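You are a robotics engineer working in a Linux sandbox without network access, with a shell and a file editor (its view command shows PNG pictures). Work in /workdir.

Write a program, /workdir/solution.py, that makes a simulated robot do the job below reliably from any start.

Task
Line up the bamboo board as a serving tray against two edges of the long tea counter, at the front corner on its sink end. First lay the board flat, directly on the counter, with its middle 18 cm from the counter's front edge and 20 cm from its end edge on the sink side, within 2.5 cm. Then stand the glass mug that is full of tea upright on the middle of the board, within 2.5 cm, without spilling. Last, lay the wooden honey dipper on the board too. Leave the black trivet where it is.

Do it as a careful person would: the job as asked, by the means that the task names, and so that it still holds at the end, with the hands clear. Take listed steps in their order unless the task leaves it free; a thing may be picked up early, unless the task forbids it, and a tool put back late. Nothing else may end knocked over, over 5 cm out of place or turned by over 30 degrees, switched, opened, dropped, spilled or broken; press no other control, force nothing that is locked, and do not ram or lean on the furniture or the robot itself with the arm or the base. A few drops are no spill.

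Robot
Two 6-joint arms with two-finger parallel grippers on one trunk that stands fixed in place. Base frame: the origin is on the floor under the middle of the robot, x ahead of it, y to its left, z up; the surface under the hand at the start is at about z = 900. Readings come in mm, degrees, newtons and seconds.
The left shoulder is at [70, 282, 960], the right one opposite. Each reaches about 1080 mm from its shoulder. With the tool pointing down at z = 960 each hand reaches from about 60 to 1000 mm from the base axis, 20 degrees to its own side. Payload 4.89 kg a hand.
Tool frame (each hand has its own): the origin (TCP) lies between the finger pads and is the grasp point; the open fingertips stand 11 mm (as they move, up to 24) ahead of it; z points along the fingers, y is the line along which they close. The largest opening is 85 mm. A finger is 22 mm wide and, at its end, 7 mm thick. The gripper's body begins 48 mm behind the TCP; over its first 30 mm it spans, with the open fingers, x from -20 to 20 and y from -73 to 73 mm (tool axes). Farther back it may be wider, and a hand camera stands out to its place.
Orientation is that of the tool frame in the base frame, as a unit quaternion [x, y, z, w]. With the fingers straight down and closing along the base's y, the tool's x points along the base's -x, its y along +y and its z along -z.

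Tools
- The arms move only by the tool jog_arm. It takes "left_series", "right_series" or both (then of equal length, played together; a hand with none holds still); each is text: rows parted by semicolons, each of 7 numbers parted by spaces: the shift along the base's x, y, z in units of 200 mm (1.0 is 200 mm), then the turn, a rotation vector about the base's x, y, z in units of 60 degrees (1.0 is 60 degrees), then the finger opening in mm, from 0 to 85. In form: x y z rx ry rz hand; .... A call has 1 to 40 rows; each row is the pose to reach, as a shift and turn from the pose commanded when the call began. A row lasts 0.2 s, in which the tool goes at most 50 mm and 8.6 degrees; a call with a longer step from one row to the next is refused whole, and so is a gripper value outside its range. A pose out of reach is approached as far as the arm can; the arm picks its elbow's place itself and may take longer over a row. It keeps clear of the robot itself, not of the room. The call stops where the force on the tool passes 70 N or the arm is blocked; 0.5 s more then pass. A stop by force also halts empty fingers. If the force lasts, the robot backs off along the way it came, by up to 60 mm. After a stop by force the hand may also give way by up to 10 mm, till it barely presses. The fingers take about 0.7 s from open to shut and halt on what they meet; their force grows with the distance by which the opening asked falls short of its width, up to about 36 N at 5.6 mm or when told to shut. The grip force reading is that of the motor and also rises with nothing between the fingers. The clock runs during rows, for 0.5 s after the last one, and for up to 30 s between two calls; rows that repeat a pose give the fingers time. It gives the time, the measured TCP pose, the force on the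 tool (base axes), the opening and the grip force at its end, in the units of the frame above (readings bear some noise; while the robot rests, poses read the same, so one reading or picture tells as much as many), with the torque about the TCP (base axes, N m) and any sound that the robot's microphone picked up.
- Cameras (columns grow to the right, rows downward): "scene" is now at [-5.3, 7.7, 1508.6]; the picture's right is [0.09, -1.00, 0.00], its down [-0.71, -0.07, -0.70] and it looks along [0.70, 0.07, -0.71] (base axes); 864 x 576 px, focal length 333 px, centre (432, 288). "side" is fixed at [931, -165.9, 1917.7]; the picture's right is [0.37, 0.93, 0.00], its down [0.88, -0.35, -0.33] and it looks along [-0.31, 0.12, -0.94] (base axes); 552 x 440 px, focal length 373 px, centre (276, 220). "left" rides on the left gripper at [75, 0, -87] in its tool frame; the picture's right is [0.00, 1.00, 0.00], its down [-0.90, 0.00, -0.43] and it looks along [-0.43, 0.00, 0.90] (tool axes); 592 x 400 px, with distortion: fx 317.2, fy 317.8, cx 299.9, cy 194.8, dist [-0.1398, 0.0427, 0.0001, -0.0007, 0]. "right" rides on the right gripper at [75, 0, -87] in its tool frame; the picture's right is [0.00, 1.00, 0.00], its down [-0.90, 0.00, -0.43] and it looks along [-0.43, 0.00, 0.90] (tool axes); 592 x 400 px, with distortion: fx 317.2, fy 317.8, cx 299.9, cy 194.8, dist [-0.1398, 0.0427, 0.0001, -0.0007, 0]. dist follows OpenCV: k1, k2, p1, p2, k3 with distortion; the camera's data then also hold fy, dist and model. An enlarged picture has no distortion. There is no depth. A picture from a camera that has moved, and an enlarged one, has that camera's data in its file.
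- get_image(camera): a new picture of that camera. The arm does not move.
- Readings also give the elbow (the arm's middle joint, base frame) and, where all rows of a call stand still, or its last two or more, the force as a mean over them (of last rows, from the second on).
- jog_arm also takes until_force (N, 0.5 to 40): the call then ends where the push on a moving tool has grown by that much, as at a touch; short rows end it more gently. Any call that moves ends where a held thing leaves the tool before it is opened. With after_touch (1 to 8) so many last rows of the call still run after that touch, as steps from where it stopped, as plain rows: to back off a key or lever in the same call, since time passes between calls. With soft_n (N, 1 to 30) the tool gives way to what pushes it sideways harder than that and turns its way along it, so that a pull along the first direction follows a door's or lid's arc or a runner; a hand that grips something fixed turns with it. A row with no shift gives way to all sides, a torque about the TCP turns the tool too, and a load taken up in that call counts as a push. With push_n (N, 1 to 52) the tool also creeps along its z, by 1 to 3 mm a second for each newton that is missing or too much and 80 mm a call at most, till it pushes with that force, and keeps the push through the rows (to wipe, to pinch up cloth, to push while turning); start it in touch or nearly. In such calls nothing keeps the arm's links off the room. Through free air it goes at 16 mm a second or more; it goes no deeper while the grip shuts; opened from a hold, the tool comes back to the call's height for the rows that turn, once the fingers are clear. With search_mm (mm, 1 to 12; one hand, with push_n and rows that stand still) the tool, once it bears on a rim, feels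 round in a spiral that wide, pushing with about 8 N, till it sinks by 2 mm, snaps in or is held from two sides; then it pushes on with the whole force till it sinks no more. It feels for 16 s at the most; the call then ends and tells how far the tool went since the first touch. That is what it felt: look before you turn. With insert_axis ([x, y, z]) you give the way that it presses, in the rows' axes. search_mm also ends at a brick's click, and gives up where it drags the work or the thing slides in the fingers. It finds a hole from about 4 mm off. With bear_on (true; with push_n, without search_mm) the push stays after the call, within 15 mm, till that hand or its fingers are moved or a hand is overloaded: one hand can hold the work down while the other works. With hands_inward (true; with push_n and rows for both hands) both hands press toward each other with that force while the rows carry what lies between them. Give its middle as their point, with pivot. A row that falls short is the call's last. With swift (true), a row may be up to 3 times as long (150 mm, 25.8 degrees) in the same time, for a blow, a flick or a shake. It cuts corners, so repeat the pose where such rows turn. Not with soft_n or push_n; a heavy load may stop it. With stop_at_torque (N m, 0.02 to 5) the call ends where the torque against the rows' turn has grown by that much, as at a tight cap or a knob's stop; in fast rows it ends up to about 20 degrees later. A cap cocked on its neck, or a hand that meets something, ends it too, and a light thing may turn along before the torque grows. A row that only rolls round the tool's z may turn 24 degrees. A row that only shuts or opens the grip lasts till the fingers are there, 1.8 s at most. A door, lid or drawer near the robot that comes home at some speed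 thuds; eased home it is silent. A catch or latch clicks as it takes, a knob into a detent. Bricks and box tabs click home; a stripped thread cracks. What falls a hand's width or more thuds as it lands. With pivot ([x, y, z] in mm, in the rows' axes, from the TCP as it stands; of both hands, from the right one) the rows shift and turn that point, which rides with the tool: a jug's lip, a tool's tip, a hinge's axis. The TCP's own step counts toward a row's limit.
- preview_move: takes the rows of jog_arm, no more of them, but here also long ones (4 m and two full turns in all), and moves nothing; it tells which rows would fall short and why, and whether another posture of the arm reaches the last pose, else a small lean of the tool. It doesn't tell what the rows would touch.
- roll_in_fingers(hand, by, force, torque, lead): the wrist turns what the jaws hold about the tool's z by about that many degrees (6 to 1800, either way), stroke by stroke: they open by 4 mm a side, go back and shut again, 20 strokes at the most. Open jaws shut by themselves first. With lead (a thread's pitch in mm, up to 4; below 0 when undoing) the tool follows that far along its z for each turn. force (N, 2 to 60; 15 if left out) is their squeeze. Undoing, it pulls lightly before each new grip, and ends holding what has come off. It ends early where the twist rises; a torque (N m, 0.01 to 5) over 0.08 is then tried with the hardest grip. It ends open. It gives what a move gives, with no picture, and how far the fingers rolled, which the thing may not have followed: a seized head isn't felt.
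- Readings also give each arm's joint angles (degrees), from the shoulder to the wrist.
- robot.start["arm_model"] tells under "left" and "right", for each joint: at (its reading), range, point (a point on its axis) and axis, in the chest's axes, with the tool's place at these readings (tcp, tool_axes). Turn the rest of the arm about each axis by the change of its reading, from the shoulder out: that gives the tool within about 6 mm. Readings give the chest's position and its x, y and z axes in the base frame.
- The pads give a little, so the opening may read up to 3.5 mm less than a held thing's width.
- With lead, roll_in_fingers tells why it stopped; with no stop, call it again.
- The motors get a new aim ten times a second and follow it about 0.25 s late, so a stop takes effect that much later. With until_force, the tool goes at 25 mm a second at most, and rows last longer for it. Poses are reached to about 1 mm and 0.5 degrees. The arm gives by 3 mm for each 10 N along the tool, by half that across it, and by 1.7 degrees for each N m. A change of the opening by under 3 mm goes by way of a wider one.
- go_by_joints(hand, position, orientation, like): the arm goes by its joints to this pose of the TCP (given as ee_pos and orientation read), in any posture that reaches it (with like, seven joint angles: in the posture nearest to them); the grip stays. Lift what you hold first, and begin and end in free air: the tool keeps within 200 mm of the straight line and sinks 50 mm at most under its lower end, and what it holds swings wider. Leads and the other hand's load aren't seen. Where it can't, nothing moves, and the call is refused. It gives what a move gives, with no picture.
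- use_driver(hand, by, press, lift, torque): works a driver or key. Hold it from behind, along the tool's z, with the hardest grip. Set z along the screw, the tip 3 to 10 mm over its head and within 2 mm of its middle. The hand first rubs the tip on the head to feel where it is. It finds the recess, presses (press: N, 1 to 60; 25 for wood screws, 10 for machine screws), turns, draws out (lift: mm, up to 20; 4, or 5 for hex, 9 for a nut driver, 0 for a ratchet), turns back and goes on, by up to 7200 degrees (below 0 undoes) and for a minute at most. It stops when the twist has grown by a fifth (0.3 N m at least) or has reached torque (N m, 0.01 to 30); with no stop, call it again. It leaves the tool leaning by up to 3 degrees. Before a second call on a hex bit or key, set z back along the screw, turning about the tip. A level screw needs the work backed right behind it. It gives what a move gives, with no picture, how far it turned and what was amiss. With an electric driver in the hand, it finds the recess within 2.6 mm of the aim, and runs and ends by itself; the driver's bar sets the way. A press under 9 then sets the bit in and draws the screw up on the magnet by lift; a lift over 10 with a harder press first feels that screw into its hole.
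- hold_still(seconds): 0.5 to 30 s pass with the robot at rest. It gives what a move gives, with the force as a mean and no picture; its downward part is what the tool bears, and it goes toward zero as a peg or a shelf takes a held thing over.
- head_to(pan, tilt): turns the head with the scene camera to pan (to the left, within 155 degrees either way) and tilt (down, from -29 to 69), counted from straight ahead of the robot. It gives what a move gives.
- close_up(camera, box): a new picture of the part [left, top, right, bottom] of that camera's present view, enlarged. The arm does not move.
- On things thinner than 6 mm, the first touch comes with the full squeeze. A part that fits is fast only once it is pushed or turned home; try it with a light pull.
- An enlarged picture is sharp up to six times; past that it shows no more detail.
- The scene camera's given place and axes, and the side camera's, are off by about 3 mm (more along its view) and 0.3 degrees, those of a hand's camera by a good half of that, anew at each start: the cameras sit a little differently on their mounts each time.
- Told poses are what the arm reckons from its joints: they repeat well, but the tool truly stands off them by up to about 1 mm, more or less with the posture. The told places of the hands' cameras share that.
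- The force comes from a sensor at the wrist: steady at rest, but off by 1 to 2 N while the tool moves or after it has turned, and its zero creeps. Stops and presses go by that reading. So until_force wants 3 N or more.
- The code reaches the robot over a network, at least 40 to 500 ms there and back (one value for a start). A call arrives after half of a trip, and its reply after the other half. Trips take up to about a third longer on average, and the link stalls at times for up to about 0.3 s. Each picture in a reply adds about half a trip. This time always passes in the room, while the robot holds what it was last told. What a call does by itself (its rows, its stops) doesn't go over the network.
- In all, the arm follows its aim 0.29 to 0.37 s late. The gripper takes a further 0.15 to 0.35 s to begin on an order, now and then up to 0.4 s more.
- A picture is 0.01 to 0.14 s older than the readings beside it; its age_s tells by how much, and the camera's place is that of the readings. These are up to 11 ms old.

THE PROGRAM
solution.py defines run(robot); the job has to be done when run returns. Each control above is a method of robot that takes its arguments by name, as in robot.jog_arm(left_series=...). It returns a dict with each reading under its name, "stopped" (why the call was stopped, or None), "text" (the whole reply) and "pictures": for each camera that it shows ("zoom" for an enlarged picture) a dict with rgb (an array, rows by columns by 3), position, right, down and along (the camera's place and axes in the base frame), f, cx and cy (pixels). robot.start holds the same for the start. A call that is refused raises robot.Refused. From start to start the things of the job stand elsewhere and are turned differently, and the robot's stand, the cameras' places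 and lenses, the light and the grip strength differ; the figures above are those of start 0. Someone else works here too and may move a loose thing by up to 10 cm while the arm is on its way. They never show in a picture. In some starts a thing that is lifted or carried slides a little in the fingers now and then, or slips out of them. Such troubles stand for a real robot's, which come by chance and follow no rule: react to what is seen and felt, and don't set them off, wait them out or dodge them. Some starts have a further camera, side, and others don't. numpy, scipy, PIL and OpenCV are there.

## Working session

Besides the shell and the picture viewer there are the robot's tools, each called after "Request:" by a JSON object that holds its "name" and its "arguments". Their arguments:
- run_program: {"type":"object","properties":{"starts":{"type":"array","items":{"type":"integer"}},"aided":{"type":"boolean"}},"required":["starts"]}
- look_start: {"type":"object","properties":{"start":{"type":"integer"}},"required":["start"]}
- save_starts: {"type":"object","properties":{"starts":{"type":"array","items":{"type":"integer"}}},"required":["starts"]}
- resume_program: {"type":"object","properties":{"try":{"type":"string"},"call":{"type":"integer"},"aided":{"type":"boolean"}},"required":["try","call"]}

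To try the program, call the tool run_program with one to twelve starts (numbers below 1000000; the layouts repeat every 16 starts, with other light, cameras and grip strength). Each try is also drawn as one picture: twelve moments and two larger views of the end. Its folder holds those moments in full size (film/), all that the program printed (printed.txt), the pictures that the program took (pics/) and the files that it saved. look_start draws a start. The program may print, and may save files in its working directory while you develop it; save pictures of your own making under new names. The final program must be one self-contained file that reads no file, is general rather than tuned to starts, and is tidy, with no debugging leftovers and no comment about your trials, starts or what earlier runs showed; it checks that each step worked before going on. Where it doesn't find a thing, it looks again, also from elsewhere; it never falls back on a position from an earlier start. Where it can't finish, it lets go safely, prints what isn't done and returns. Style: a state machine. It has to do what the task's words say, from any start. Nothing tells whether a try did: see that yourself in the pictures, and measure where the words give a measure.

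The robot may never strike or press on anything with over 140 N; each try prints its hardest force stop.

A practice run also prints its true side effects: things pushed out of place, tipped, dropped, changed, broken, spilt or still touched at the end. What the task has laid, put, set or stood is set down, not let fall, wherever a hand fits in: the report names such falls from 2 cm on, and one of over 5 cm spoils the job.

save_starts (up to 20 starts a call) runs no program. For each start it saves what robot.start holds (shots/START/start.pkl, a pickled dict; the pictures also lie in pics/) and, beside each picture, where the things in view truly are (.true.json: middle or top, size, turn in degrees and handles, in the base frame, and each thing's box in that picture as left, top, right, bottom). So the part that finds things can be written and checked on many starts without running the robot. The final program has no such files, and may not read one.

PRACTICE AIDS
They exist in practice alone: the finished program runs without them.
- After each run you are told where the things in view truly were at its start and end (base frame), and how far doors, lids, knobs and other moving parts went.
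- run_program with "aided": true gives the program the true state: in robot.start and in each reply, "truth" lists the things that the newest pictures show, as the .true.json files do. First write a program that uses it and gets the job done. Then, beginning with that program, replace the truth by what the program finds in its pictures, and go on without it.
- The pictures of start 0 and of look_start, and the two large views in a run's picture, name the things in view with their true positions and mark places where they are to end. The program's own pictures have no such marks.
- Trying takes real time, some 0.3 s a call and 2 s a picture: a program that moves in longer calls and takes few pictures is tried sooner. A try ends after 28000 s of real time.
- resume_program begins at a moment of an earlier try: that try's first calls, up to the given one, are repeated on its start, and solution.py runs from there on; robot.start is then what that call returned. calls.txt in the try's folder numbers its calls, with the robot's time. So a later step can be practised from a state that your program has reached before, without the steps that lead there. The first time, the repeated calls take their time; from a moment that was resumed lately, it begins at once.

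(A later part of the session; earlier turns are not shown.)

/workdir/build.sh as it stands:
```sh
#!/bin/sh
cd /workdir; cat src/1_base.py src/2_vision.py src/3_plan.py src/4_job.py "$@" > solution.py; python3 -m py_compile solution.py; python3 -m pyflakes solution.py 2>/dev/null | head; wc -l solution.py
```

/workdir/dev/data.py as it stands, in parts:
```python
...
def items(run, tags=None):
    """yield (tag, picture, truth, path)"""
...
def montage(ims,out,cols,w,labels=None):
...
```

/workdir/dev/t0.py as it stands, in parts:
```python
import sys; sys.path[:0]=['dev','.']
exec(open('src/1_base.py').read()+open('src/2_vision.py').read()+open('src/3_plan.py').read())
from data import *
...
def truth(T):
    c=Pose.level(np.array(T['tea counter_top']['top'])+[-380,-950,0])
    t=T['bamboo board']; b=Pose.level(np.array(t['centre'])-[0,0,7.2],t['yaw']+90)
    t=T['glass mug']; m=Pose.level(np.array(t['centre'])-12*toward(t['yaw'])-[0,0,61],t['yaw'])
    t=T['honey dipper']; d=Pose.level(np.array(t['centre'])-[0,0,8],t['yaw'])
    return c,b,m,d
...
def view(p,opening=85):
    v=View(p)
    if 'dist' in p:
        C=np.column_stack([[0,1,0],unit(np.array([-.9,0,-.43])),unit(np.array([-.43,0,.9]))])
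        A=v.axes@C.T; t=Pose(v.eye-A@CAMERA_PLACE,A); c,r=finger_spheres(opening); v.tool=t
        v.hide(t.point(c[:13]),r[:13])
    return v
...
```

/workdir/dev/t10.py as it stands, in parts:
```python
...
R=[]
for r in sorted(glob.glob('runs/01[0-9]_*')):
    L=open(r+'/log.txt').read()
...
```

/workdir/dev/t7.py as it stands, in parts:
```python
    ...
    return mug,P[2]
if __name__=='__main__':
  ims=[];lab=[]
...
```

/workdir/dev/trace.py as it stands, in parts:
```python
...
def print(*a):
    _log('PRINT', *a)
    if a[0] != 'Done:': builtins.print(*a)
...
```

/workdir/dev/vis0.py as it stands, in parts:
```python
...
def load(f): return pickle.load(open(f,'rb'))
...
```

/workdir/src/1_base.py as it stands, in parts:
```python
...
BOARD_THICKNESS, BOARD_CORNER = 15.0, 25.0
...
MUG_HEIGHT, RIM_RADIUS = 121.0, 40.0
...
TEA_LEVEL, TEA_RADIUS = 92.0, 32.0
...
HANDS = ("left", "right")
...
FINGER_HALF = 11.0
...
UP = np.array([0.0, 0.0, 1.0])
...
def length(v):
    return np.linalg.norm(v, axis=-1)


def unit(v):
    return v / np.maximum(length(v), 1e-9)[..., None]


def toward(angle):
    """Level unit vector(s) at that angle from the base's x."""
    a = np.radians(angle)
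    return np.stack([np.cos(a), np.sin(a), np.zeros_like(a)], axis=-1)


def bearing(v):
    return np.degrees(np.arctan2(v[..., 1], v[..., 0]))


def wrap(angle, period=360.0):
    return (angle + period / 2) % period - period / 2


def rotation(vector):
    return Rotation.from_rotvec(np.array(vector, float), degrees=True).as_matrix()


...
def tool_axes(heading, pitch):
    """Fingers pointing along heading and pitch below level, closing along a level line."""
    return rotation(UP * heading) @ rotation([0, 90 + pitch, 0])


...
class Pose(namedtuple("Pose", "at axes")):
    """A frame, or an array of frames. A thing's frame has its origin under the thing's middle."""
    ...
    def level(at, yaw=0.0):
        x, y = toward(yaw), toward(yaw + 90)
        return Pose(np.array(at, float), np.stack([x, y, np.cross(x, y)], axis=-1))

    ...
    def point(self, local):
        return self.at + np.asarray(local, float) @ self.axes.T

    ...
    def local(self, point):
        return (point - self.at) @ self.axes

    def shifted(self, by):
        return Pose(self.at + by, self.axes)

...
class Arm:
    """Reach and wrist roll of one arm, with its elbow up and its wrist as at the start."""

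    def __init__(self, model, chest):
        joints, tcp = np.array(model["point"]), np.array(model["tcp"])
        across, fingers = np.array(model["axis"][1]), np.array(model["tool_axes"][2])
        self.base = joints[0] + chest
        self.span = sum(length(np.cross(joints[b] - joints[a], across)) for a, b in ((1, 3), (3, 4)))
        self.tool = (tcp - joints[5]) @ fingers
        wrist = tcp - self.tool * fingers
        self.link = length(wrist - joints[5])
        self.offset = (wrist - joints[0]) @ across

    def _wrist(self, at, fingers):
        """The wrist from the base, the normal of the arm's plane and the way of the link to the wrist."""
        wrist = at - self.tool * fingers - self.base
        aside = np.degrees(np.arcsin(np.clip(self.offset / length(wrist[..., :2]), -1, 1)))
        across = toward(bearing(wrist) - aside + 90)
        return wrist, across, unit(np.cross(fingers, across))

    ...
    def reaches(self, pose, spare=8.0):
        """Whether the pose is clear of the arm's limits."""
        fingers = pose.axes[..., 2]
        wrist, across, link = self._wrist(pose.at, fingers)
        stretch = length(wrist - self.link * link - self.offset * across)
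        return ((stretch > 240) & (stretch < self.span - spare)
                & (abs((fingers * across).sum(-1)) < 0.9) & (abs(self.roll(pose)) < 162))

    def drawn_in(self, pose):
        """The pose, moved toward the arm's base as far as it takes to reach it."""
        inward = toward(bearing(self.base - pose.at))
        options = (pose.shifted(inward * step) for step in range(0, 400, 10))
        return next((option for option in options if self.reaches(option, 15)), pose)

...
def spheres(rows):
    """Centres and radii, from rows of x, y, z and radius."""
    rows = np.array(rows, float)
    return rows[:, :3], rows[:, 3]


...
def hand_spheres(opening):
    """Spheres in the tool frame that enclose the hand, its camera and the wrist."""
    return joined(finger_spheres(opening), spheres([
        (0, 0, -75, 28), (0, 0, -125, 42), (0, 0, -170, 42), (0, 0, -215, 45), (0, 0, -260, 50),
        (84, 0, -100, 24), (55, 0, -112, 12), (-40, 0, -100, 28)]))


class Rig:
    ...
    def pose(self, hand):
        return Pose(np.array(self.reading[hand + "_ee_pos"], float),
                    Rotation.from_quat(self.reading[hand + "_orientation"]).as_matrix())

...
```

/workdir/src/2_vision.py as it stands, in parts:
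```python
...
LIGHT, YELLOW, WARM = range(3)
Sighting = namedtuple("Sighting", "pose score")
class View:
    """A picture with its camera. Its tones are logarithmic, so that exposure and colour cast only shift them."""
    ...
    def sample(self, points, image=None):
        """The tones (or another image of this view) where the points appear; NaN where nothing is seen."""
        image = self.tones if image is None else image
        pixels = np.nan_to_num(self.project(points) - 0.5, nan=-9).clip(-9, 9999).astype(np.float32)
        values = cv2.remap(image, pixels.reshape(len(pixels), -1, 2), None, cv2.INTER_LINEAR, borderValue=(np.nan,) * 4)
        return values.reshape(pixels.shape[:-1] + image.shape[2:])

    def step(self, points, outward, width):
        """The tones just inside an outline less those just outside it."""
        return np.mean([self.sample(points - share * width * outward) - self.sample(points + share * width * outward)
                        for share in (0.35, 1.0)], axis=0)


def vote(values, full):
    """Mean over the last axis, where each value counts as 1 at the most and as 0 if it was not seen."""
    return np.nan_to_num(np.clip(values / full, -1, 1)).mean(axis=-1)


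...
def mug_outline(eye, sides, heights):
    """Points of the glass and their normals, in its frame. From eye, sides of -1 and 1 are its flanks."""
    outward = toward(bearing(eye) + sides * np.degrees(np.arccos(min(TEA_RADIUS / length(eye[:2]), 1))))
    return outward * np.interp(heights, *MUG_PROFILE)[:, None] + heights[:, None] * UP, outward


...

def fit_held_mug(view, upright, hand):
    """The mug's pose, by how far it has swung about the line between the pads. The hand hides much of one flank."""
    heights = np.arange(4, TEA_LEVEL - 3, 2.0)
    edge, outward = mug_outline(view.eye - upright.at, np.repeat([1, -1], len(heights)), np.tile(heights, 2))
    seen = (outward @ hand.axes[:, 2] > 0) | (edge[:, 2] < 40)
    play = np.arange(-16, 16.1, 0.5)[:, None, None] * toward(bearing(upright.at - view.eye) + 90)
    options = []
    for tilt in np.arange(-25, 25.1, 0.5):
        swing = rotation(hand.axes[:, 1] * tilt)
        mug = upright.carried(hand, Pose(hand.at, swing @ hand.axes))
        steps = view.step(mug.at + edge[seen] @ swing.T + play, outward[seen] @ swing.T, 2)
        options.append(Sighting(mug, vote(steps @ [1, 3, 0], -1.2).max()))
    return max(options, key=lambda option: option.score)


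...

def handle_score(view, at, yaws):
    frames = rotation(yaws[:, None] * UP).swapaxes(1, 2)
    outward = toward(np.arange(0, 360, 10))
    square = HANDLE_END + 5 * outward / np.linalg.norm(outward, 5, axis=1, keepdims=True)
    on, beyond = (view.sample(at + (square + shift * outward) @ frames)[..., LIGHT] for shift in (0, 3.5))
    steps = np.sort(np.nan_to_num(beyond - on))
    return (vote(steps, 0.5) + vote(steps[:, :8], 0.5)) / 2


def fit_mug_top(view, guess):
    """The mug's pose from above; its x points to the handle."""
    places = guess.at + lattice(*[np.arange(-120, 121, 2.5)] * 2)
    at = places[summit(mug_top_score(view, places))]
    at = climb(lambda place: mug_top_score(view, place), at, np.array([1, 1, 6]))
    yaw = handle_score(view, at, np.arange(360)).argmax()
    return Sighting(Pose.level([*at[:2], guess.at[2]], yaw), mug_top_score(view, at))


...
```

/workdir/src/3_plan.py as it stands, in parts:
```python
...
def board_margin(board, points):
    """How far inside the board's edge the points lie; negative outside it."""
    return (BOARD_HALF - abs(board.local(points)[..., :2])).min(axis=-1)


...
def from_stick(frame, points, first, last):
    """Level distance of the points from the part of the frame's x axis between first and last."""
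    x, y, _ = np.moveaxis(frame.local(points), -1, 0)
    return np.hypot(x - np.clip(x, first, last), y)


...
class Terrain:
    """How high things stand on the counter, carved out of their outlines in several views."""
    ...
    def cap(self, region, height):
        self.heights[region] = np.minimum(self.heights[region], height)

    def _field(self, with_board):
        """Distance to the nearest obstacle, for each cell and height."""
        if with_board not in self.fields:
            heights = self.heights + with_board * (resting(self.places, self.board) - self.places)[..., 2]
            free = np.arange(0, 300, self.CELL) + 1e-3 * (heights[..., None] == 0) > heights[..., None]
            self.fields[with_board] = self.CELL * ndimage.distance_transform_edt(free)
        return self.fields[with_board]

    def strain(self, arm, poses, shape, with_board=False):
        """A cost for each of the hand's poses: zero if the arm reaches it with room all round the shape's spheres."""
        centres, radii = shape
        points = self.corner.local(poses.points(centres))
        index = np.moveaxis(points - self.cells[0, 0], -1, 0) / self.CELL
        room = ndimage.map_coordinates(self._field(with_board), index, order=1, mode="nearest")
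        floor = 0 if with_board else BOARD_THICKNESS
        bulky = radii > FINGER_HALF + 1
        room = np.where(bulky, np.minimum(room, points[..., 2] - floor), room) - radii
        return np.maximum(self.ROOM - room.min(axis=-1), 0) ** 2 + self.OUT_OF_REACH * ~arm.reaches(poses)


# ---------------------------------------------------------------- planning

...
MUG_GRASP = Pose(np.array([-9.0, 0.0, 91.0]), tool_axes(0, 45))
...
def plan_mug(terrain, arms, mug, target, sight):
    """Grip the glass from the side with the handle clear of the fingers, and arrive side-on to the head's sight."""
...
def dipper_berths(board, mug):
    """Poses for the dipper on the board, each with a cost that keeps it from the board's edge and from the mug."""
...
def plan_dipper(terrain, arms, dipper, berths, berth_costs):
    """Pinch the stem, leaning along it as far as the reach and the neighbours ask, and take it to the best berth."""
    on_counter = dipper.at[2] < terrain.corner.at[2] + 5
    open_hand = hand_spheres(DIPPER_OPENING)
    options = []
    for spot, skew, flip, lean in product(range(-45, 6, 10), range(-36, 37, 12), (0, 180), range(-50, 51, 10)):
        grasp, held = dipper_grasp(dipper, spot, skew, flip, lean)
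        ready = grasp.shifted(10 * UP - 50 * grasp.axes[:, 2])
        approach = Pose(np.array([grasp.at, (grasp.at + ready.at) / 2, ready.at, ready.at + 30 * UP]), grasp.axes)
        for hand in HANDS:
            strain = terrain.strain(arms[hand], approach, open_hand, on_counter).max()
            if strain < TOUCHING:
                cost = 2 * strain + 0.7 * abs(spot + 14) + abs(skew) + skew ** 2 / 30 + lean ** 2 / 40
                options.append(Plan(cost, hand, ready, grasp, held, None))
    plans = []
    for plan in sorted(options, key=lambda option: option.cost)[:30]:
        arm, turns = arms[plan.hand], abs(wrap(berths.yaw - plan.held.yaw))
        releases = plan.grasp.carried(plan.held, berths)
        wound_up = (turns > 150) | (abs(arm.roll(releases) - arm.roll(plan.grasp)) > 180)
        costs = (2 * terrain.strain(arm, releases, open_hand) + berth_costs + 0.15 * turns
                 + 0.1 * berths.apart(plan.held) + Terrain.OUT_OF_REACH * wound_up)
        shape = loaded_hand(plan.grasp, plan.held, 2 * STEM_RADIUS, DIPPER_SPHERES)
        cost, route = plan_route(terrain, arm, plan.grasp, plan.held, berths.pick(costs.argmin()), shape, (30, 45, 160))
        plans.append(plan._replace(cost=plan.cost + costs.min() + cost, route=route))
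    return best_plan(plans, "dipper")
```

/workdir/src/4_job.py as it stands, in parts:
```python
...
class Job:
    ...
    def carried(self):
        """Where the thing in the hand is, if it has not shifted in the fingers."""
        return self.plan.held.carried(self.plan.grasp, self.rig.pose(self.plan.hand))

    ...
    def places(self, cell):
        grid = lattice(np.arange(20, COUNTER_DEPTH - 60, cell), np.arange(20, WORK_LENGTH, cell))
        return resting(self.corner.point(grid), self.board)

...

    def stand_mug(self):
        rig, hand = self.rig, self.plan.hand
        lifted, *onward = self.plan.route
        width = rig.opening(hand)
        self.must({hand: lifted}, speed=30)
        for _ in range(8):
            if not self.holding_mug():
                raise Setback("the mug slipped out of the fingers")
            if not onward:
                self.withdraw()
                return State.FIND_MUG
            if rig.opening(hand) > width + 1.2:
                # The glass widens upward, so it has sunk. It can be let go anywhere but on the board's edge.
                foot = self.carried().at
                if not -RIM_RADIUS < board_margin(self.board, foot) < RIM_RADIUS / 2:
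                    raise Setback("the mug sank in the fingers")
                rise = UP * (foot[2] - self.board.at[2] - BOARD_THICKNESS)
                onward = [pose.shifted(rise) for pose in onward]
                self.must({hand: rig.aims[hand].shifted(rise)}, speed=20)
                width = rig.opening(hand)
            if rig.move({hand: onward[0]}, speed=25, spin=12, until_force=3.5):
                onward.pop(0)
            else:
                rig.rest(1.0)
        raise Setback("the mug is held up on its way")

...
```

View /workdir/pics/a.png

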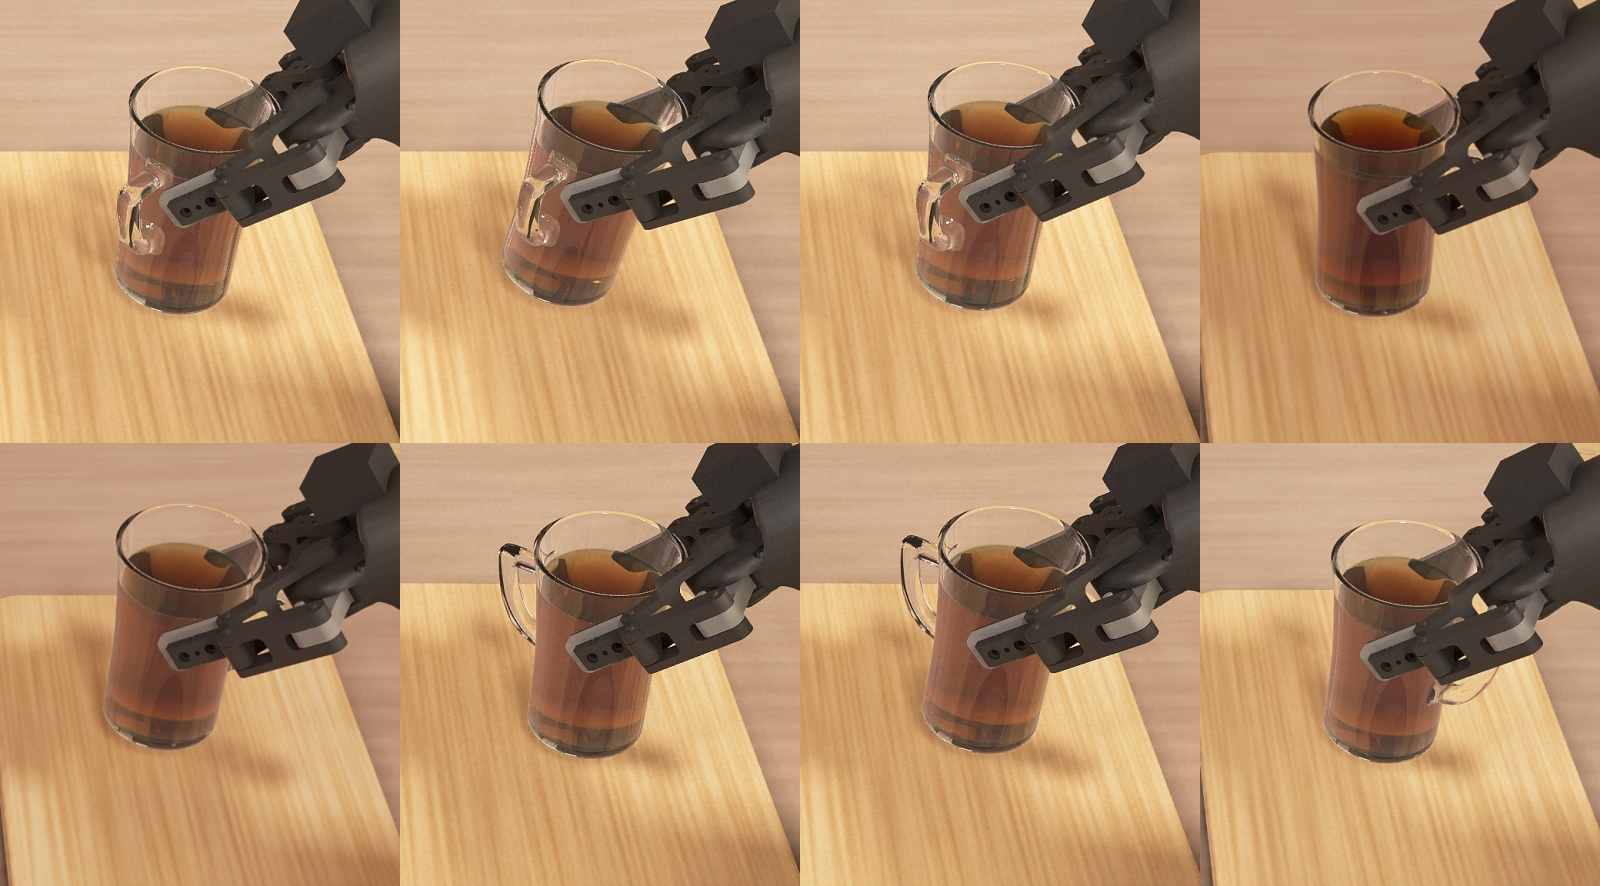

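```bash
cd /workdir; python3 - <<'E'
def rep(a,b):
    global s
    assert s.count(a)==1,(s.count(a),a)
    s=s.replace(a,b)
s=open('src/1_base.py').read()
rep('''"""Reach and wrist roll of one arm, with its elbow up and its wrist as at the start."""
''','''"""Reach, wrist roll and bulk of one arm, with its elbow up and its wrist not flipped over."""

    RADIUS = 48.0
''')
rep('''        self.span = sum(length(np.cross(joints[b] - joints[a], across)) for a, b in ((1, 3), (3, 4)))
''','''        self.upper, self.fore = (length(np.cross(joints[b] - joints[a], across)) for a, b in ((1, 3), (3, 4)))
''')
rep("(stretch < self.span - spare)","(stretch < self.upper + self.fore - spare)")
rep('''    def drawn_in(self, pose):''','''    def links(self, pose):
        """Points along the middle of the arm, from its wrist back to its elbow."""
        wrist, across, link = self._wrist(pose.at, pose.axes[..., 2])
        end = wrist - self.link * link - self.offset * across
        stretch, back = length(end)[..., None], -unit(end)
        cosine = np.clip((self.fore ** 2 + stretch ** 2 - self.upper ** 2) / (2 * self.fore * stretch), -1, 1)
        to_elbow = self.fore * (cosine * back + np.sqrt(1 - cosine ** 2) * np.cross(across, back))
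        points = ([wrist - share * self.link * link for share in (0.5, 0.9, 1.3)]
                  + [end + share * self.offset * across for share in (0.65, 0.3, -0.15)]
                  + [end + share * to_elbow for share in np.linspace(0.1, 1, 9)])
        return self.base + np.stack(points, axis=-2)

    def drawn_in(self, pose):''')
open('src/1_base.py','w').write(s)
s=open('src/3_plan.py').read()
old=s[s.index("    def strain(self"):s.index("# ---------------------------------------------------------------- planning")]
new='''    def _room(self, centres, radii, with_board):
        """The least room round these spheres. Those as slim as a fingertip may come down to the ground."""
        points = self.corner.local(centres)
        index = np.moveaxis(points - self.cells[0, 0], -1, 0) / self.CELL
        room = ndimage.map_coordinates(self._field(with_board), index, order=1, mode="nearest")
        floor = 0 if with_board else BOARD_THICKNESS
        bulky = radii > FINGER_HALF + 1
        return (np.where(bulky, np.minimum(room, points[..., 2] - floor), room) - radii).min(axis=-1)

    def strain(self, arm, poses, shape, with_board=False):
        """A cost for each of the hand's poses: zero if the arm reaches it, with room round itself and the shape."""
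        centres, radii = shape
        room = np.minimum(self._room(poses.points(centres), radii, with_board),
                          self._room(arm.links(poses), arm.RADIUS, with_board))
        return np.maximum(self.ROOM - room, 0) ** 2 + self.OUT_OF_REACH * ~arm.reaches(poses)


'''
s=s.replace(old,new)
rep("product(range(-45, 6, 10),","product(range(-38, 7, 11),")
open('src/3_plan.py','w').write(s)
E
cat > dev/t14.py <<'E'
exec(open('dev/t0.py').read())
from multiprocessing import Pool
cv2.setNumThreads(1); np.set_printoptions(precision=0)
st=pickle.load(open('shots/0/start.pkl','rb')); arms={h:Arm(st['arm_model'][h],np.array(st['chest position'])) for h in HANDS}
for h in HANDS: print(arms[h].links(Pose(np.array(st[h+'_ee_pos']),Rotation.from_quat(st[h+'_orientation']).as_matrix()))[-1],st[h+'_elbow'])
P=arms['right'].links(Pose(np.array([912.8,96.5,934.5]),tool_axes(59.3,40))); print(P[3:11].T, np.hypot(np.maximum(length((P-[651,-193,0])[:,:2])-40,0),np.maximum(P[:,2]-1036,0)).min())
def work(r):
    I=list(items(r)); b0=truth(I[0][2])[1]
    ov=[p for t,p,T,_ in I if t=='find_mug'][0]; H=[(p,T) for t,p,T,_ in I if t=='grip_mug'][:2]
    c,b,m,d=truth(H[0][1])
    T=Terrain(c,b,[View(ov)]+[view(p) for p,_ in H]); T.cap(board_margin(b0,T.places)>-10,18); T.cap(from_stick(m,T.places,0,15)<75,0)
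    room=lambda p: [round(float(T._room(arms[p.hand].links(q),48.,False))) for q in (p.grasp,p.route[-1].shifted(-13*UP))]
    p=plan_mug(T,arms,m,b.at,bearing(b.at)); out=[r[-4:],int(r.split('start')[1])%16,round(p.cost),p.hand[0],round(wrap(p.held.yaw-m.yaw)),room(p)]
    ov=[p for t,p,T_,_ in I if t=='find_dipper'][0]; H=[(p,T_) for t,p,T_,_ in I if t=='grip_dipper'][:2]
    c,b,m,d=truth(H[0][1])
    T=Terrain(c,b,[View(ov)]+[view(p) for p,_ in H]); T.cap(board_margin(b0,T.places)>-10,18)
    q=from_stick(d,T.places,-54,54); T.cap((q<16)|(q<32)&(T.heights<=60),0)
    T.heights[(from_stick(m,T.places,0,0)<45)|(from_stick(m,T.places,0,60)<12)]=141
    t=time.time(); p=plan_dipper(T,arms,d,*dipper_berths(b,m))
    return out+['|',round(p.cost),p.hand[0],'lean',round(p.grasp.tilt),'skew',round(wrap(p.held.yaw-d.yaw)),'s',round(d.local(p.grasp.point([0,0,18]))[0]),room(p),round(time.time()-t,1)]
for o in Pool(2).map(work,sorted(glob.glob('runs/012_*'))+['runs/013_start48','runs/013_start55','runs/013_start60','runs/014_start74']): print(*o)
E
python3 dev/t14.py 2>&1 | tail -30
```

```text
[  19.  417. 1383.] [19.1, 410.1, 1382.9]
[  37. -428. 1384.] [34.9, -421.1, 1384.0]
[[ 758.  771.  788.  747.  707.  666.  626.  586.]
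 [-129. -174. -232. -223. -234. -246. -257. -269.]
 [1025. 1025. 1025. 1037. 1051. 1065. 1079. 1093.]] 32.895389681861396
1001 9 54 r -48 [100, 154] | 81 l lean 20 skew 0 s 6 [19, 106] 3.3
rt17 1 80 r -48 [106, 154] | 87 l lean 10 skew 0 s -16 [122, 110] 4.5
rt19 3 55 r -162 [108, 152] | 94 l lean 10 skew 0 s -16 [27, 110] 3.3
2002 2 83 r -162 [109, 152] | 65 l lean 10 skew 0 s -16 [180, 110] 4.4
rt21 5 48 r -24 [101, 153] | 90 l lean 10 skew 0 s -38 [60, 90] 3.0
3003 11 35 r 12 [107, 154] | 114 l lean 20 skew 0 s 6 [62, 156] 2.9
4004 4 38 r -162 [99, 155] | 52 l lean 10 skew 0 s -16 [46, 111] 2.8
rt45 13 39 r -162 [99, 153] | 56 r lean 10 skew 0 s -16 [79, 98] 3.0
rt46 14 56 r -162 [108, 155] | 90 r lean 20 skew 0 s -16 [34, 98] 3.1
rt47 15 48 r 36 [107, 155] | 98 l lean 20 skew 0 s -27 [118, 127] 2.8
5005 13 39 r -162 [99, 153] | 58 r lean 20 skew 0 s -16 [43, 103] 2.8
6006 6 83 r 162 [132, 151] | 72 r lean 10 skew 0 s -16 [82, 95] 2.7
rt48 0 49 r -36 [103, 155] | 243 l lean 40 skew 36 s -38 [84, 105] 3.6
rt55 7 110 r 48 [125, 152] | 153 l lean 0 skew -24 s -27 [77, 105] 3.3
rt60 12 65 r -48 [106, 154] | 131 l lean 20 skew 0 s -5 [25, 107] 3.6
rt74 10 96 r 48 [103, 155] | 87 r lean 20 skew 0 s -5 [43, 92] 3.6
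```

```bash
cd /workdir; grep plan_dipper runs/010_start32/log.txt runs/013_start48/log.txt runs/014_start64/log.txt | cut -c1-120; cat > dev/t15.py <<'E'
exec(open('dev/t0.py').read())
st=pickle.load(open('shots/0/start.pkl','rb')); arms={h:Arm(st['arm_model'][h],np.array(st['chest position'])) for h in HANDS}
ims=[];lab=[];pics=[]
for r in ['runs/010_start32','runs/014_start64','runs/012_start1001','runs/012_start19']:
    I=list(items(r)); b0=truth(I[0][2])[1]
    ov=[p for t,p,T_,_ in I if t=='find_dipper'][0]; H=[(p,T_) for t,p,T_,_ in I if t=='grip_dipper'][:2]
    c,b,m,d=truth(H[0][1])
    T=Terrain(c,b,[View(ov)]+[view(p) for p,_ in H]); T.cap(board_margin(b0,T.places)>-10,18)
    q=from_stick(d,T.places,-54,54); T.cap((q<16)|(q<32)&(T.heights<=60),0)
    T.heights[(from_stick(m,T.places,0,0)<45)|(from_stick(m,T.places,0,60)<12)]=141
    p=plan_dipper(T,arms,d,*dipper_berths(b,m))
    im=cv2.resize(cv2.applyColorMap(np.uint8(T.heights.clip(0,200)*1.27),cv2.COLORMAP_VIRIDIS)[...,::-1],None,fx=2,fy=2,interpolation=0).copy()
    px=lambda P:((c.local(P)-T.cells[0,0])/2.5)[...,1::-1].astype(int)
    for u in px(arms[p.hand].links(p.grasp)): cv2.circle(im,tuple(map(int,u)),19,(255,255,255),1)
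    C,Rr=hand_spheres(30)
    for u,rr in zip(px(p.grasp.point(C)),Rr): cv2.circle(im,tuple(map(int,u)),int(rr/2.5),(255,0,0),1)
    ims.append(im[::-1,::-1]); pics.append(ov['rgb']); lab.append('%s %d %s lean %d skew %d'%(r[-4:],p.cost,p.hand,p.grasp.tilt+.5,wrap(p.held.yaw-d.yaw)))
montage(ims+pics,'pics/a.png',4,460,lab+['']*4)
E
python3 dev/t15.py 2>&1 | tail
```

```text
runs/010_start32/log.txt:   plan_dipper cost 332 left lean 50 held [958.9 104.6 900.2] y14.5 t0.0
runs/013_start48/log.txt:   plan_dipper cost 89 left lean 20 held [889.9  90.2 900.1] y-0.1 t0.0
runs/013_start48/log.txt:   plan_dipper cost 295 left lean 50 held [956.6 102.7 900.1] y15.5 t0.0
runs/013_start48/log.txt:   plan_dipper cost 471 left lean 40 held [577.4 -70.5 900.1] y40.3 t0.0
runs/013_start48/log.txt:   plan_dipper cost 121 left lean 30 held [574.6 -62.1 900.1] y51.3 t0.0
runs/014_start64/log.txt:   plan_dipper cost 162 right lean 30 held [955.6 118.  899.5] y27.6 t0.0
runs/014_start64/log.txt:   plan_dipper cost 742 right lean 50 held [940.3 151.6 899.5] y59.3 t0.0
runs/014_start64/log.txt:   plan_dipper cost 403 right lean 10 held [ 801.8 -126.4  899.5] y26.3 t0.0
```

View /workdir/pics/a.png

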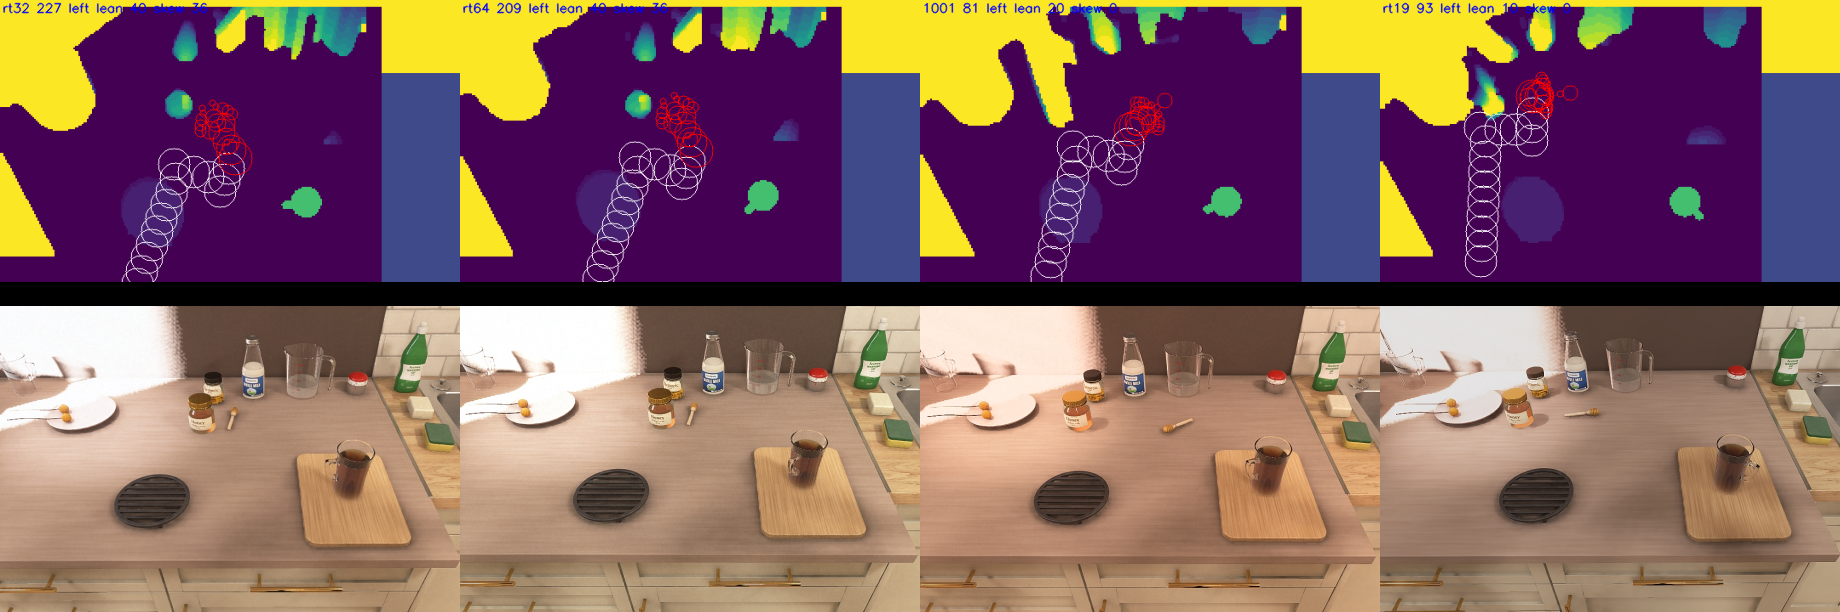

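```bash
cd /workdir; cat > dev/t16.py <<'E'
exec(open('dev/t0.py').read())
import re
def cases():
  for r in sorted(glob.glob('runs/01[0-9]_*')):
    L=open(r+'/log.txt').read().splitlines(); P=[(p,T) for t,p,T,_ in items(r,['stand_mug'])]; k=0
    for l in L:
        if 'fit_mug_top' in l: hy=float(re.search(r' y(\S+)',l).group(1))
        if 'plan_mug' in l: off=wrap(hy-float(re.search(r' y(\S+)',l).group(1))); first=None
        m=re.search(r' m \d+ r \[(.*?)\]',l)
        if m: at=np.array([float(x) for x in m.group(1).split()])
        if 'fit_held_mug' in l and k<len(P):
            yaw=float(re.search(r' y(\S+)',l).group(1)); hand=Pose(at,tool_axes(yaw,45)); up=Pose.level([0,0,0]).carried(MUG_GRASP,hand)
            p,T=P[k]; k+=1
            yield r[5:8]+r[14:]+'_%d'%k,p,up,hand,round(off),T.get('glass mug',{}).get('tilt')
def new(view, upright, hand, wr):
    heights = np.arange(4, TEA_LEVEL - 3, 2.0)
    edge, outward = mug_outline(view.eye - upright.at, np.repeat([1, -1], len(heights)), np.tile(heights, 2))
    seen = (outward @ hand.axes[:, 2] > 0) | (edge[:, 2] < 40)
    sight = bearing(upright.at - view.eye)
    play = np.arange(-16, 16.1, 0.5)[:, None, None] * toward(sight + 90)
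    rise = np.arange(-20, 13, 1.0)[:, None, None, None] * UP
    ring = toward(np.arange(0, 360, 7.5))
    options = []
    for tilt in np.arange(-25, 25.1, 0.5):
        swing = rotation(hand.axes[:, 1] * tilt)
        mug = upright.carried(hand, Pose(hand.at, swing @ hand.axes))
        steps = view.step(mug.at + edge[seen] @ swing.T + play, outward[seen] @ swing.T, 2)
        a=vote(steps @ [1, 3, 0], -1.2)
        inner, middle, outer = (view.sample(mug.at + play + rise + ((RIM_RADIUS - 1.5 + s) * ring + UP * (MUG_HEIGHT - 2)) @ swing.T)[..., LIGHT] for s in (-3, 0, 3))
        b=vote(np.minimum(inner, outer) - middle, 0.4).max(0)
        options.append([tilt]+[(a+w*b).max() for w in wr])
    O=np.array(options); return np.array([[O[O[:,i+1].argmax(),0],O[:,i+1].max()] for i in range(len(wr))])
if __name__=='__main__':
  from multiprocessing import Pool
  cv2.setNumThreads(1)
  def w(c): return c[0],c[4],c[5],new(View(c[1]),c[2],c[3],(0,1,2)).T.ravel()
  for o in Pool(2).map(w,list(cases())): print(*o)
E
time python3 dev/t16.py 2>&1 | tail -60
```

```text
01032_1 36 0 [2.   1.   1.   0.5  0.58 0.68]
01032_2 36 2 [-1.5  -2.   -2.    0.49  0.61  0.74]
01133_1 48 None [1.5  0.5  0.5  0.54 0.67 0.83]
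01134_1 162 None [2.   2.   2.   0.7  0.84 0.97]
01134_2 162 None [ 0.   -0.5   0.    0.7   0.8   0.92]
01135_1 162 None [1.5  1.   1.   0.68 0.75 0.83]
01136_1 162 None [0.5  1.   1.   0.71 0.77 0.84]
01137_1 24 None [-0.5   0.    0.    0.54  0.62  0.71]
01138_1 -162 None [0.5  1.   1.   0.74 0.86 0.98]
01139_1 -48 None [0.5  0.   0.   0.54 0.57 0.62]
01140_1 -162 None [5.5  6.   6.   0.8  0.86 0.93]
01140_2 -162 None [-0.5  -0.5  -0.5   0.65  0.91  1.18]
01141_1 48 None [1.   0.5  0.5  0.54 0.66 0.82]
01142_1 -48 None [0.5  0.5  0.5  0.78 0.84 0.91]
01143_1 -12 None [2.5  3.   3.   0.64 0.77 0.9 ]
01143_2 -12 None [0.   0.5  0.5  0.64 0.79 0.95]
01144_1 48 None [0.5  0.   0.   0.53 0.67 0.81]
0121001_1 48 7 [7.   7.   7.   0.61 0.81 1.01]
0121001_2 48 2 [0.   0.   0.   0.6  0.79 0.99]
01217_1 48 0 [0.   0.   0.   0.51 0.7  0.89]
01219_1 162 2 [1.5  2.   2.   0.66 0.79 0.93]
0122002_1 162 0 [0.   0.5  0.5  0.7  0.8  0.91]
01221_1 24 4 [2.5  0.5  0.5  0.57 0.6  0.72]
01221_2 24 4 [ 0.   -1.5  -1.5   0.58  0.67  0.87]
01221_3 48 0 [-1.   -0.5  -0.5   0.5   0.58  0.67]
0123003_1 -12 0 [1.   0.5  0.5  0.79 0.94 1.1 ]
0124004_1 162 0 [1.   0.5  0.5  0.74 0.94 1.14]
01245_1 162 0 [1.5  0.5  0.   0.62 0.69 0.82]
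01246_1 162 0 [-0.5   0.    0.    0.74  0.89  1.04]
01247_1 -36 0 [1.   0.5  0.5  0.69 0.77 0.86]
0125005_1 162 0 [0.   0.5  0.5  0.65 0.72 0.88]
0126006_1 -162 3 [3.   3.5  4.   0.67 0.73 0.84]
0126006_2 -162 2 [-0.5   0.    0.5   0.69  0.77  0.9 ]
01317_1 48 0 [0.5  0.5  0.   0.5  0.66 0.83]
0132002_1 162 0 [-0.5   0.    0.    0.71  0.81  0.92]
01321_1 24 2 [0.   1.5  1.   0.48 0.44 0.48]
01348_1 36 0 [0.5  0.5  0.5  0.63 0.8  0.98]
01351_1 162 0 [1.   0.5  0.5  0.63 0.73 0.83]
01354_1 -162 0 [0.   0.   0.   0.78 0.89 1.  ]
01355_1 -48 0 [0.5  0.5  0.5  0.64 0.74 0.86]
01360_1 48 0 [0.5  0.   0.   0.56 0.71 0.87]
01464_1 72 0 [ 6.   -0.5  -0.5   0.41  0.6   0.82]
01464_2 72 6 [-6.5  -6.5  -7.    0.46  0.64  0.83]
01464_3 72 1 [6.5  0.5  0.5  0.42 0.58 0.81]
01464_4 153 1 [0.5  0.   0.   0.68 0.77 0.87]
01466_1 153 0 [0.   0.   0.   0.68 0.77 0.86]
01470_1 -153 0 [0.5  1.   1.   0.73 0.85 0.98]
01474_1 -72 0 [1.   0.   0.   0.77 0.91 1.1 ]
01477_1 153 0 [0.5  1.   1.   0.65 0.83 1.  ]
01478_1 153 0 [0.5  0.5  0.5  0.74 0.85 0.96]
real	1m34.570s
user	2m46.640s
sys	0m0.806s
```

```bash
cd /workdir; python3 - <<'E'
def rep(a,b):
    global s
    assert s.count(a)==1,(s.count(a),a)
    s=s.replace(a,b)
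s=open('src/2_vision.py').read()
old=s[s.index("def fit_held_mug("):s.index("def handle_score(")]
new='''def rim_score(view, mugs):
    outward = toward(np.arange(0, 360, 7.5))
    inner, middle, outer = (view.sample(mugs.points((RIM_RADIUS + shift) * outward + (MUG_HEIGHT - 2) * UP))[..., LIGHT]
                            for shift in (-4.5, -1.5, 1.5))
    return vote(np.minimum(inner, outer) - middle, 0.4)


def fit_held_mug(view, upright, hand):
    """The mug's pose, by how far it has swung about the line between the pads. The hand hides much of one flank."""
    heights = np.arange(4, TEA_LEVEL - 3, 2.0)
    edge, outward = mug_outline(view.eye - upright.at, np.repeat([1, -1], len(heights)), np.tile(heights, 2))
    seen = (outward @ hand.axes[:, 2] > 0) | (edge[:, 2] < 40)
    play = np.arange(-16, 17)[:, None] * toward(bearing(upright.at - view.eye) + 90)
    rise = np.arange(-20, 13, 1.5)[:, None, None] * UP
    options = []
    for tilt in np.arange(-24, 24.1, 0.75):
        swing = rotation(hand.axes[:, 1] * tilt)
        mug = upright.carried(hand, Pose(hand.at, swing @ hand.axes))
        steps = view.step(mug.at + play[:, None] + edge[seen] @ swing.T, outward[seen] @ swing.T, 2)
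        scores = vote(steps @ [1, 3, 0], -1.2) + rim_score(view, mug.shifted(play + rise))
        options.append(Sighting(mug, scores.max()))
    return max(options, key=lambda option: option.score)


def mug_top_score(view, places):
    outward = toward(np.arange(0, 360, 7.5))
    tea = view.step(places[..., None, :] + UP * TEA_LEVEL + TEA_RADIUS * outward, outward, 3)
    return (rim_score(view, Pose.level(places)) + vote(tea[..., LIGHT], -0.5)) / 2


'''
s=s.replace(old,new)
open('src/2_vision.py','w').write(s)
E
cat > dev/t17.py <<'E'
src=open('dev/t16.py').read(); exec(src[:src.index("if __name__")])
t=time.time(); o=[]
for c in cases():
    s=fit_held_mug(View(c[1]),c[2],c[3]); o.append('%s:%.1f/%.2f'%(c[5],s.pose.tilt,s.score))
print(*o,(time.time()-t)/len(o))
E
python3 dev/t17.py 2>&1 | tail;  cat > dev/modes.py <<'E'
MODES=['blind']
E
./build.sh dev/trace.py dev/modes.py dev/inject.py
```

```text
0:0.7/0.64 2:2.3/0.65 None:0.0/0.59 None:2.2/0.71 None:0.0/0.77 None:0.7/0.69 None:1.5/0.72 None:0.0/0.61 None:0.8/0.83 None:0.0/0.49 None:6.0/0.83 None:0.0/0.82 None:0.7/0.64 None:0.0/0.81 None:3.0/0.66 None:0.7/0.67 None:0.0/0.60 7:6.7/0.81 2:0.8/0.78 0:0.8/0.62 2:1.5/0.72 0:0.0/0.74 4:0.0/0.58 4:1.5/0.64 0:0.7/0.48 0:0.8/0.90 0:0.8/0.86 0:0.8/0.63 0:0.8/0.86 0:0.8/0.78 0:0.0/0.64 3:3.8/0.67 2:0.0/0.71 0:0.8/0.63 0:0.0/0.72 2:0.8/0.40 0:0.0/0.72 0:0.7/0.65 0:0.0/0.89 0:0.0/0.73 0:0.0/0.69 0:0.8/0.53 6:6.8/0.55 1:0.0/0.48 1:0.0/0.79 0:0.0/0.69 0:0.7/0.80 0:0.8/0.83 0:0.8/0.83 0:0.0/0.78 0.6758804130554199
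1430 solution.py
```

Request:
{"name": "run_program", "arguments": {"starts": [64,65,80,96,76,71], "aided": true}}

```text
start 64: the program ran to its end; ended at 268 s after 106 calls; force stops 0; side effects: none; picture: runs/015_start64/film.png
truly, at the start (base frame, mm): bamboo board middle [610.0, 250.0, 925.0], turned -90.0 degrees; tea counter top [830.0, 550.0, 900.0], turned -90.0 degrees; glass mug middle [936.0, -178.0, 961.0], turned 50.0 degrees; bamboo board top [610.0, 250.0, 933.0], turned -93.0 degrees; honey dipper middle [959.0, 87.0, 908.0], turned -8.0 degrees; tea cupboard drawer middle [692.0, -75.0, 779.0], slid to 0.0 (shut 0.0, open 475.0)
truly, at the end (base frame, mm): bamboo board middle [638.0, -198.0, 907.0], turned -91.0 degrees; tea counter top [830.0, 550.0, 900.0], turned -90.0 degrees; glass mug middle [640.0, -190.0, 976.0], turned 98.0 degrees; bamboo board top [638.0, -198.0, 915.0], turned -94.0 degrees; honey dipper middle [733.0, -177.0, 923.0], turned -79.0 degrees; tea strainer middle [550.0, 750.0, 924.0], turned -90.0 degrees
truly, parts that move: tea cupboard drawer slides from 0 (shut) to 475 (open) mm: 0 at the start, 0 to 0 on the way, 0 at the end; top drawer unit drawer slides from 0 (shut) to 475 (open) mm: 0 at the start, 0 to 0 on the way, 0 at the end; second drawer unit drawer slides from 0 (shut) to 475 (open) mm: 0 at the start, 0 to 0 on the way, 0 at the end; dial turns from 0 (shut) to 355 (open) degrees: 0 at the start, 0 to 0 on the way, 0 at the end

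start 65: the program ran to its end; ended at 259 s after 106 calls; force stops 0; side effects: none; picture: runs/015_start65/film.png
truly, at the start (base frame, mm): bamboo board middle [560.0, 250.0, 925.0], turned -90.0 degrees; tea counter top [780.0, 550.0, 900.0], turned -90.0 degrees; glass mug middle [847.0, -268.0, 961.0], turned 87.0 degrees; bamboo board top [560.0, 250.0, 933.0], turned -93.0 degrees; honey dipper middle [801.0, 117.0, 908.0], turned 3.0 degrees; gold jar lid middle [835.0, 205.0, 992.0], turned -102.0 degrees; honey jar middle [835.0, 205.0, 948.0], turned -102.0 degrees
truly, at the end (base frame, mm): bamboo board middle [581.0, -200.0, 907.0], turned -90.0 degrees; tea counter top [780.0, 550.0, 900.0], turned -90.0 degrees; glass mug middle [580.0, -194.0, 976.0], turned 108.0 degrees; bamboo board top [581.0, -200.0, 915.0], turned -93.0 degrees; honey dipper middle [679.0, -180.0, 923.0], turned -104.0 degrees; tea strainer middle [500.0, 750.0, 924.0], turned -90.0 degrees
truly, parts that move: tea cupboard drawer slides from 0 (shut) to 475 (open) mm: 0 at the start, 0 to 0 on the way, 0 at the end; top drawer unit drawer slides from 0 (shut) to 475 (open) mm: 0 at the start, 0 to 0 on the way, 0 at the end; second drawer unit drawer slides from 0 (shut) to 475 (open) mm: 0 at the start, 0 to 0 on the way, 0 at the end; dial turns from 0 (shut) to 355 (open) degrees: 0 at the start, 0 to 0 on the way, 0 at the end; tap spout turns from 0 (shut) to 60 (open) degrees: 0 at the start, 0 to 0 on the way, 0 at the end

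start 80: the program ran to its end; ended at 267 s after 104 calls; force stops 0; side effects: none; picture: runs/015_start80/film.png
truly, at the start (base frame, mm): bamboo board middle [610.0, 250.0, 925.0], turned -90.0 degrees; tea counter top [830.0, 550.0, 900.0], turned -90.0 degrees; glass mug middle [936.0, -178.0, 961.0], turned 50.0 degrees; bamboo board top [610.0, 250.0, 933.0], turned -93.0 degrees; honey dipper middle [959.0, 87.0, 908.0], turned -8.0 degrees
truly, at the end (base frame, mm): bamboo board middle [633.0, -197.0, 907.0], turned -90.0 degrees; tea counter top [830.0, 550.0, 900.0], turned -90.0 degrees; glass mug middle [633.0, -191.0, 976.0], turned 98.0 degrees; bamboo board top [633.0, -197.0, 915.0], turned -93.0 degrees; honey dipper middle [728.0, -175.0, 923.0], turned -75.0 degrees; tea strainer middle [550.0, 750.0, 924.0], turned -90.0 degrees
truly, parts that move: tea cupboard drawer slides from 0 (shut) to 475 (open) mm: 0 at the start, 0 to 0 on the way, 0 at the end; top drawer unit drawer slides from 0 (shut) to 475 (open) mm: 0 at the start, 0 to 0 on the way, 0 at the end; second drawer unit drawer slides from 0 (shut) to 475 (open) mm: 0 at the start, 0 to 0 on the way, 0 at the end; dial turns from 0 (shut) to 355 (open) degrees: 0 at the start, 0 to 0 on the way, 0 at the end

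start 96: the program ran to its end; ended at 266 s after 106 calls; force stops 0; side effects: none; picture: runs/015_start96/film.png
truly, at the start (base frame, mm): bamboo board middle [610.0, 250.0, 925.0], turned -90.0 degrees; tea counter top [830.0, 550.0, 900.0], turned -90.0 degrees; glass mug middle [936.0, -178.0, 961.0], turned 50.0 degrees; bamboo board top [610.0, 250.0, 933.0], turned -93.0 degrees; honey dipper middle [959.0, 87.0, 908.0], turned -8.0 degrees
truly, at the end (base frame, mm): bamboo board middle [634.0, -200.0, 907.0], turned -90.0 degrees; tea counter top [830.0, 550.0, 900.0], turned -90.0 degrees; glass mug middle [634.0, -189.0, 976.0], turned 101.0 degrees; bamboo board top [634.0, -200.0, 915.0], turned -93.0 degrees; honey dipper middle [731.0, -182.0, 923.0], turned -75.0 degrees; tea strainer middle [550.0, 750.0, 924.0], turned -90.0 degrees
truly, parts that move: tea cupboard drawer slides from 0 (shut) to 475 (open) mm: 0 at the start, 0 to 0 on the way, 0 at the end; top drawer unit drawer slides from 0 (shut) to 475 (open) mm: 0 at the start, 0 to 0 on the way, 0 at the end; second drawer unit drawer slides from 0 (shut) to 475 (open) mm: 0 at the start, 0 to 0 on the way, 0 at the end; dial turns from 0 (shut) to 355 (open) degrees: 0 at the start, 0 to 0 on the way, 0 at the end

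start 76: the program ran to its end; ended at 292 s after 104 calls; force stops 0; side effects: none; picture: runs/015_start76/film.png
truly, at the start (base frame, mm): bamboo board middle [610.0, 250.0, 925.0], turned -90.0 degrees; tea counter top [830.0, 550.0, 900.0], turned -90.0 degrees; glass mug middle [866.0, -137.0, 961.0], turned 84.0 degrees; bamboo board top [610.0, 250.0, 933.0], turned -93.0 degrees; honey dipper middle [974.0, 227.0, 908.0], turned 40.0 degrees; gold jar lid middle [920.0, 340.0, 992.0], turned -102.0 degrees; honey jar middle [920.0, 340.0, 948.0], turned -102.0 degrees
truly, at the end (base frame, mm): bamboo board middle [631.0, -200.0, 907.0], turned -90.0 degrees; tea counter top [830.0, 550.0, 900.0], turned -90.0 degrees; glass mug middle [628.0, -195.0, 976.0], turned 111.0 degrees; bamboo board top [631.0, -200.0, 915.0], turned -93.0 degrees; honey dipper middle [736.0, -180.0, 923.0], turned -90.0 degrees; tea strainer middle [550.0, 750.0, 924.0], turned -90.0 degrees
truly, parts that move: tea cupboard drawer slides from 0 (shut) to 475 (open) mm: 0 at the start, 0 to 0 on the way, 0 at the end; top drawer unit drawer slides from 0 (shut) to 475 (open) mm: 0 at the start, 0 to 0 on the way, 0 at the end; second drawer unit drawer slides from 0 (shut) to 475 (open) mm: 0 at the start, 0 to 0 on the way, 0 at the end; dial turns from 0 (shut) to 355 (open) degrees: 0 at the start, 0 to 0 on the way, 0 at the end

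start 71: the program ran to its end; ended at 271 s after 104 calls; force stops 0; side effects: none; picture: runs/015_start71/film.png
truly, at the start (base frame, mm): bamboo board middle [610.0, 300.0, 925.0], turned -90.0 degrees; tea counter top [830.0, 600.0, 900.0], turned -90.0 degrees; glass mug middle [993.0, -257.0, 961.0], turned -84.0 degrees; bamboo board top [610.0, 300.0, 933.0], turned -93.0 degrees; honey dipper middle [890.0, 186.0, 908.0], turned -83.0 degrees
truly, at the end (base frame, mm): bamboo board middle [633.0, -149.0, 907.0], turned -90.0 degrees; tea counter top [830.0, 600.0, 900.0], turned -90.0 degrees; glass mug middle [639.0, -147.0, 976.0], turned 18.0 degrees; bamboo board top [633.0, -149.0, 915.0], turned -93.0 degrees; honey dipper middle [531.0, -117.0, 923.0], turned -73.0 degrees; tea strainer middle [550.0, 800.0, 924.0], turned -90.0 degrees; trivet middle [610.0, 300.0, 909.0], turned -90.0 degrees
truly, parts that move: tea cupboard drawer slides from 0 (shut) to 475 (open) mm: 0 at the start, 0 to 0 on the way, 0 at the end; top drawer unit drawer slides from 0 (shut) to 475 (open) mm: 0 at the start, 0 to 0 on the way, 0 at the end; second drawer unit drawer slides from 0 (shut) to 475 (open) mm: 0 at the start, 0 to 0 on the way, 0 at the end; dial turns from 0 (shut) to 355 (open) degrees: 0 at the start, 0 to 0 on the way, 0 at the end; tap spout turns from 0 (shut) to 60 (open) degrees: 0 at the start, 0 to 0 on the way, 0 at the end
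```

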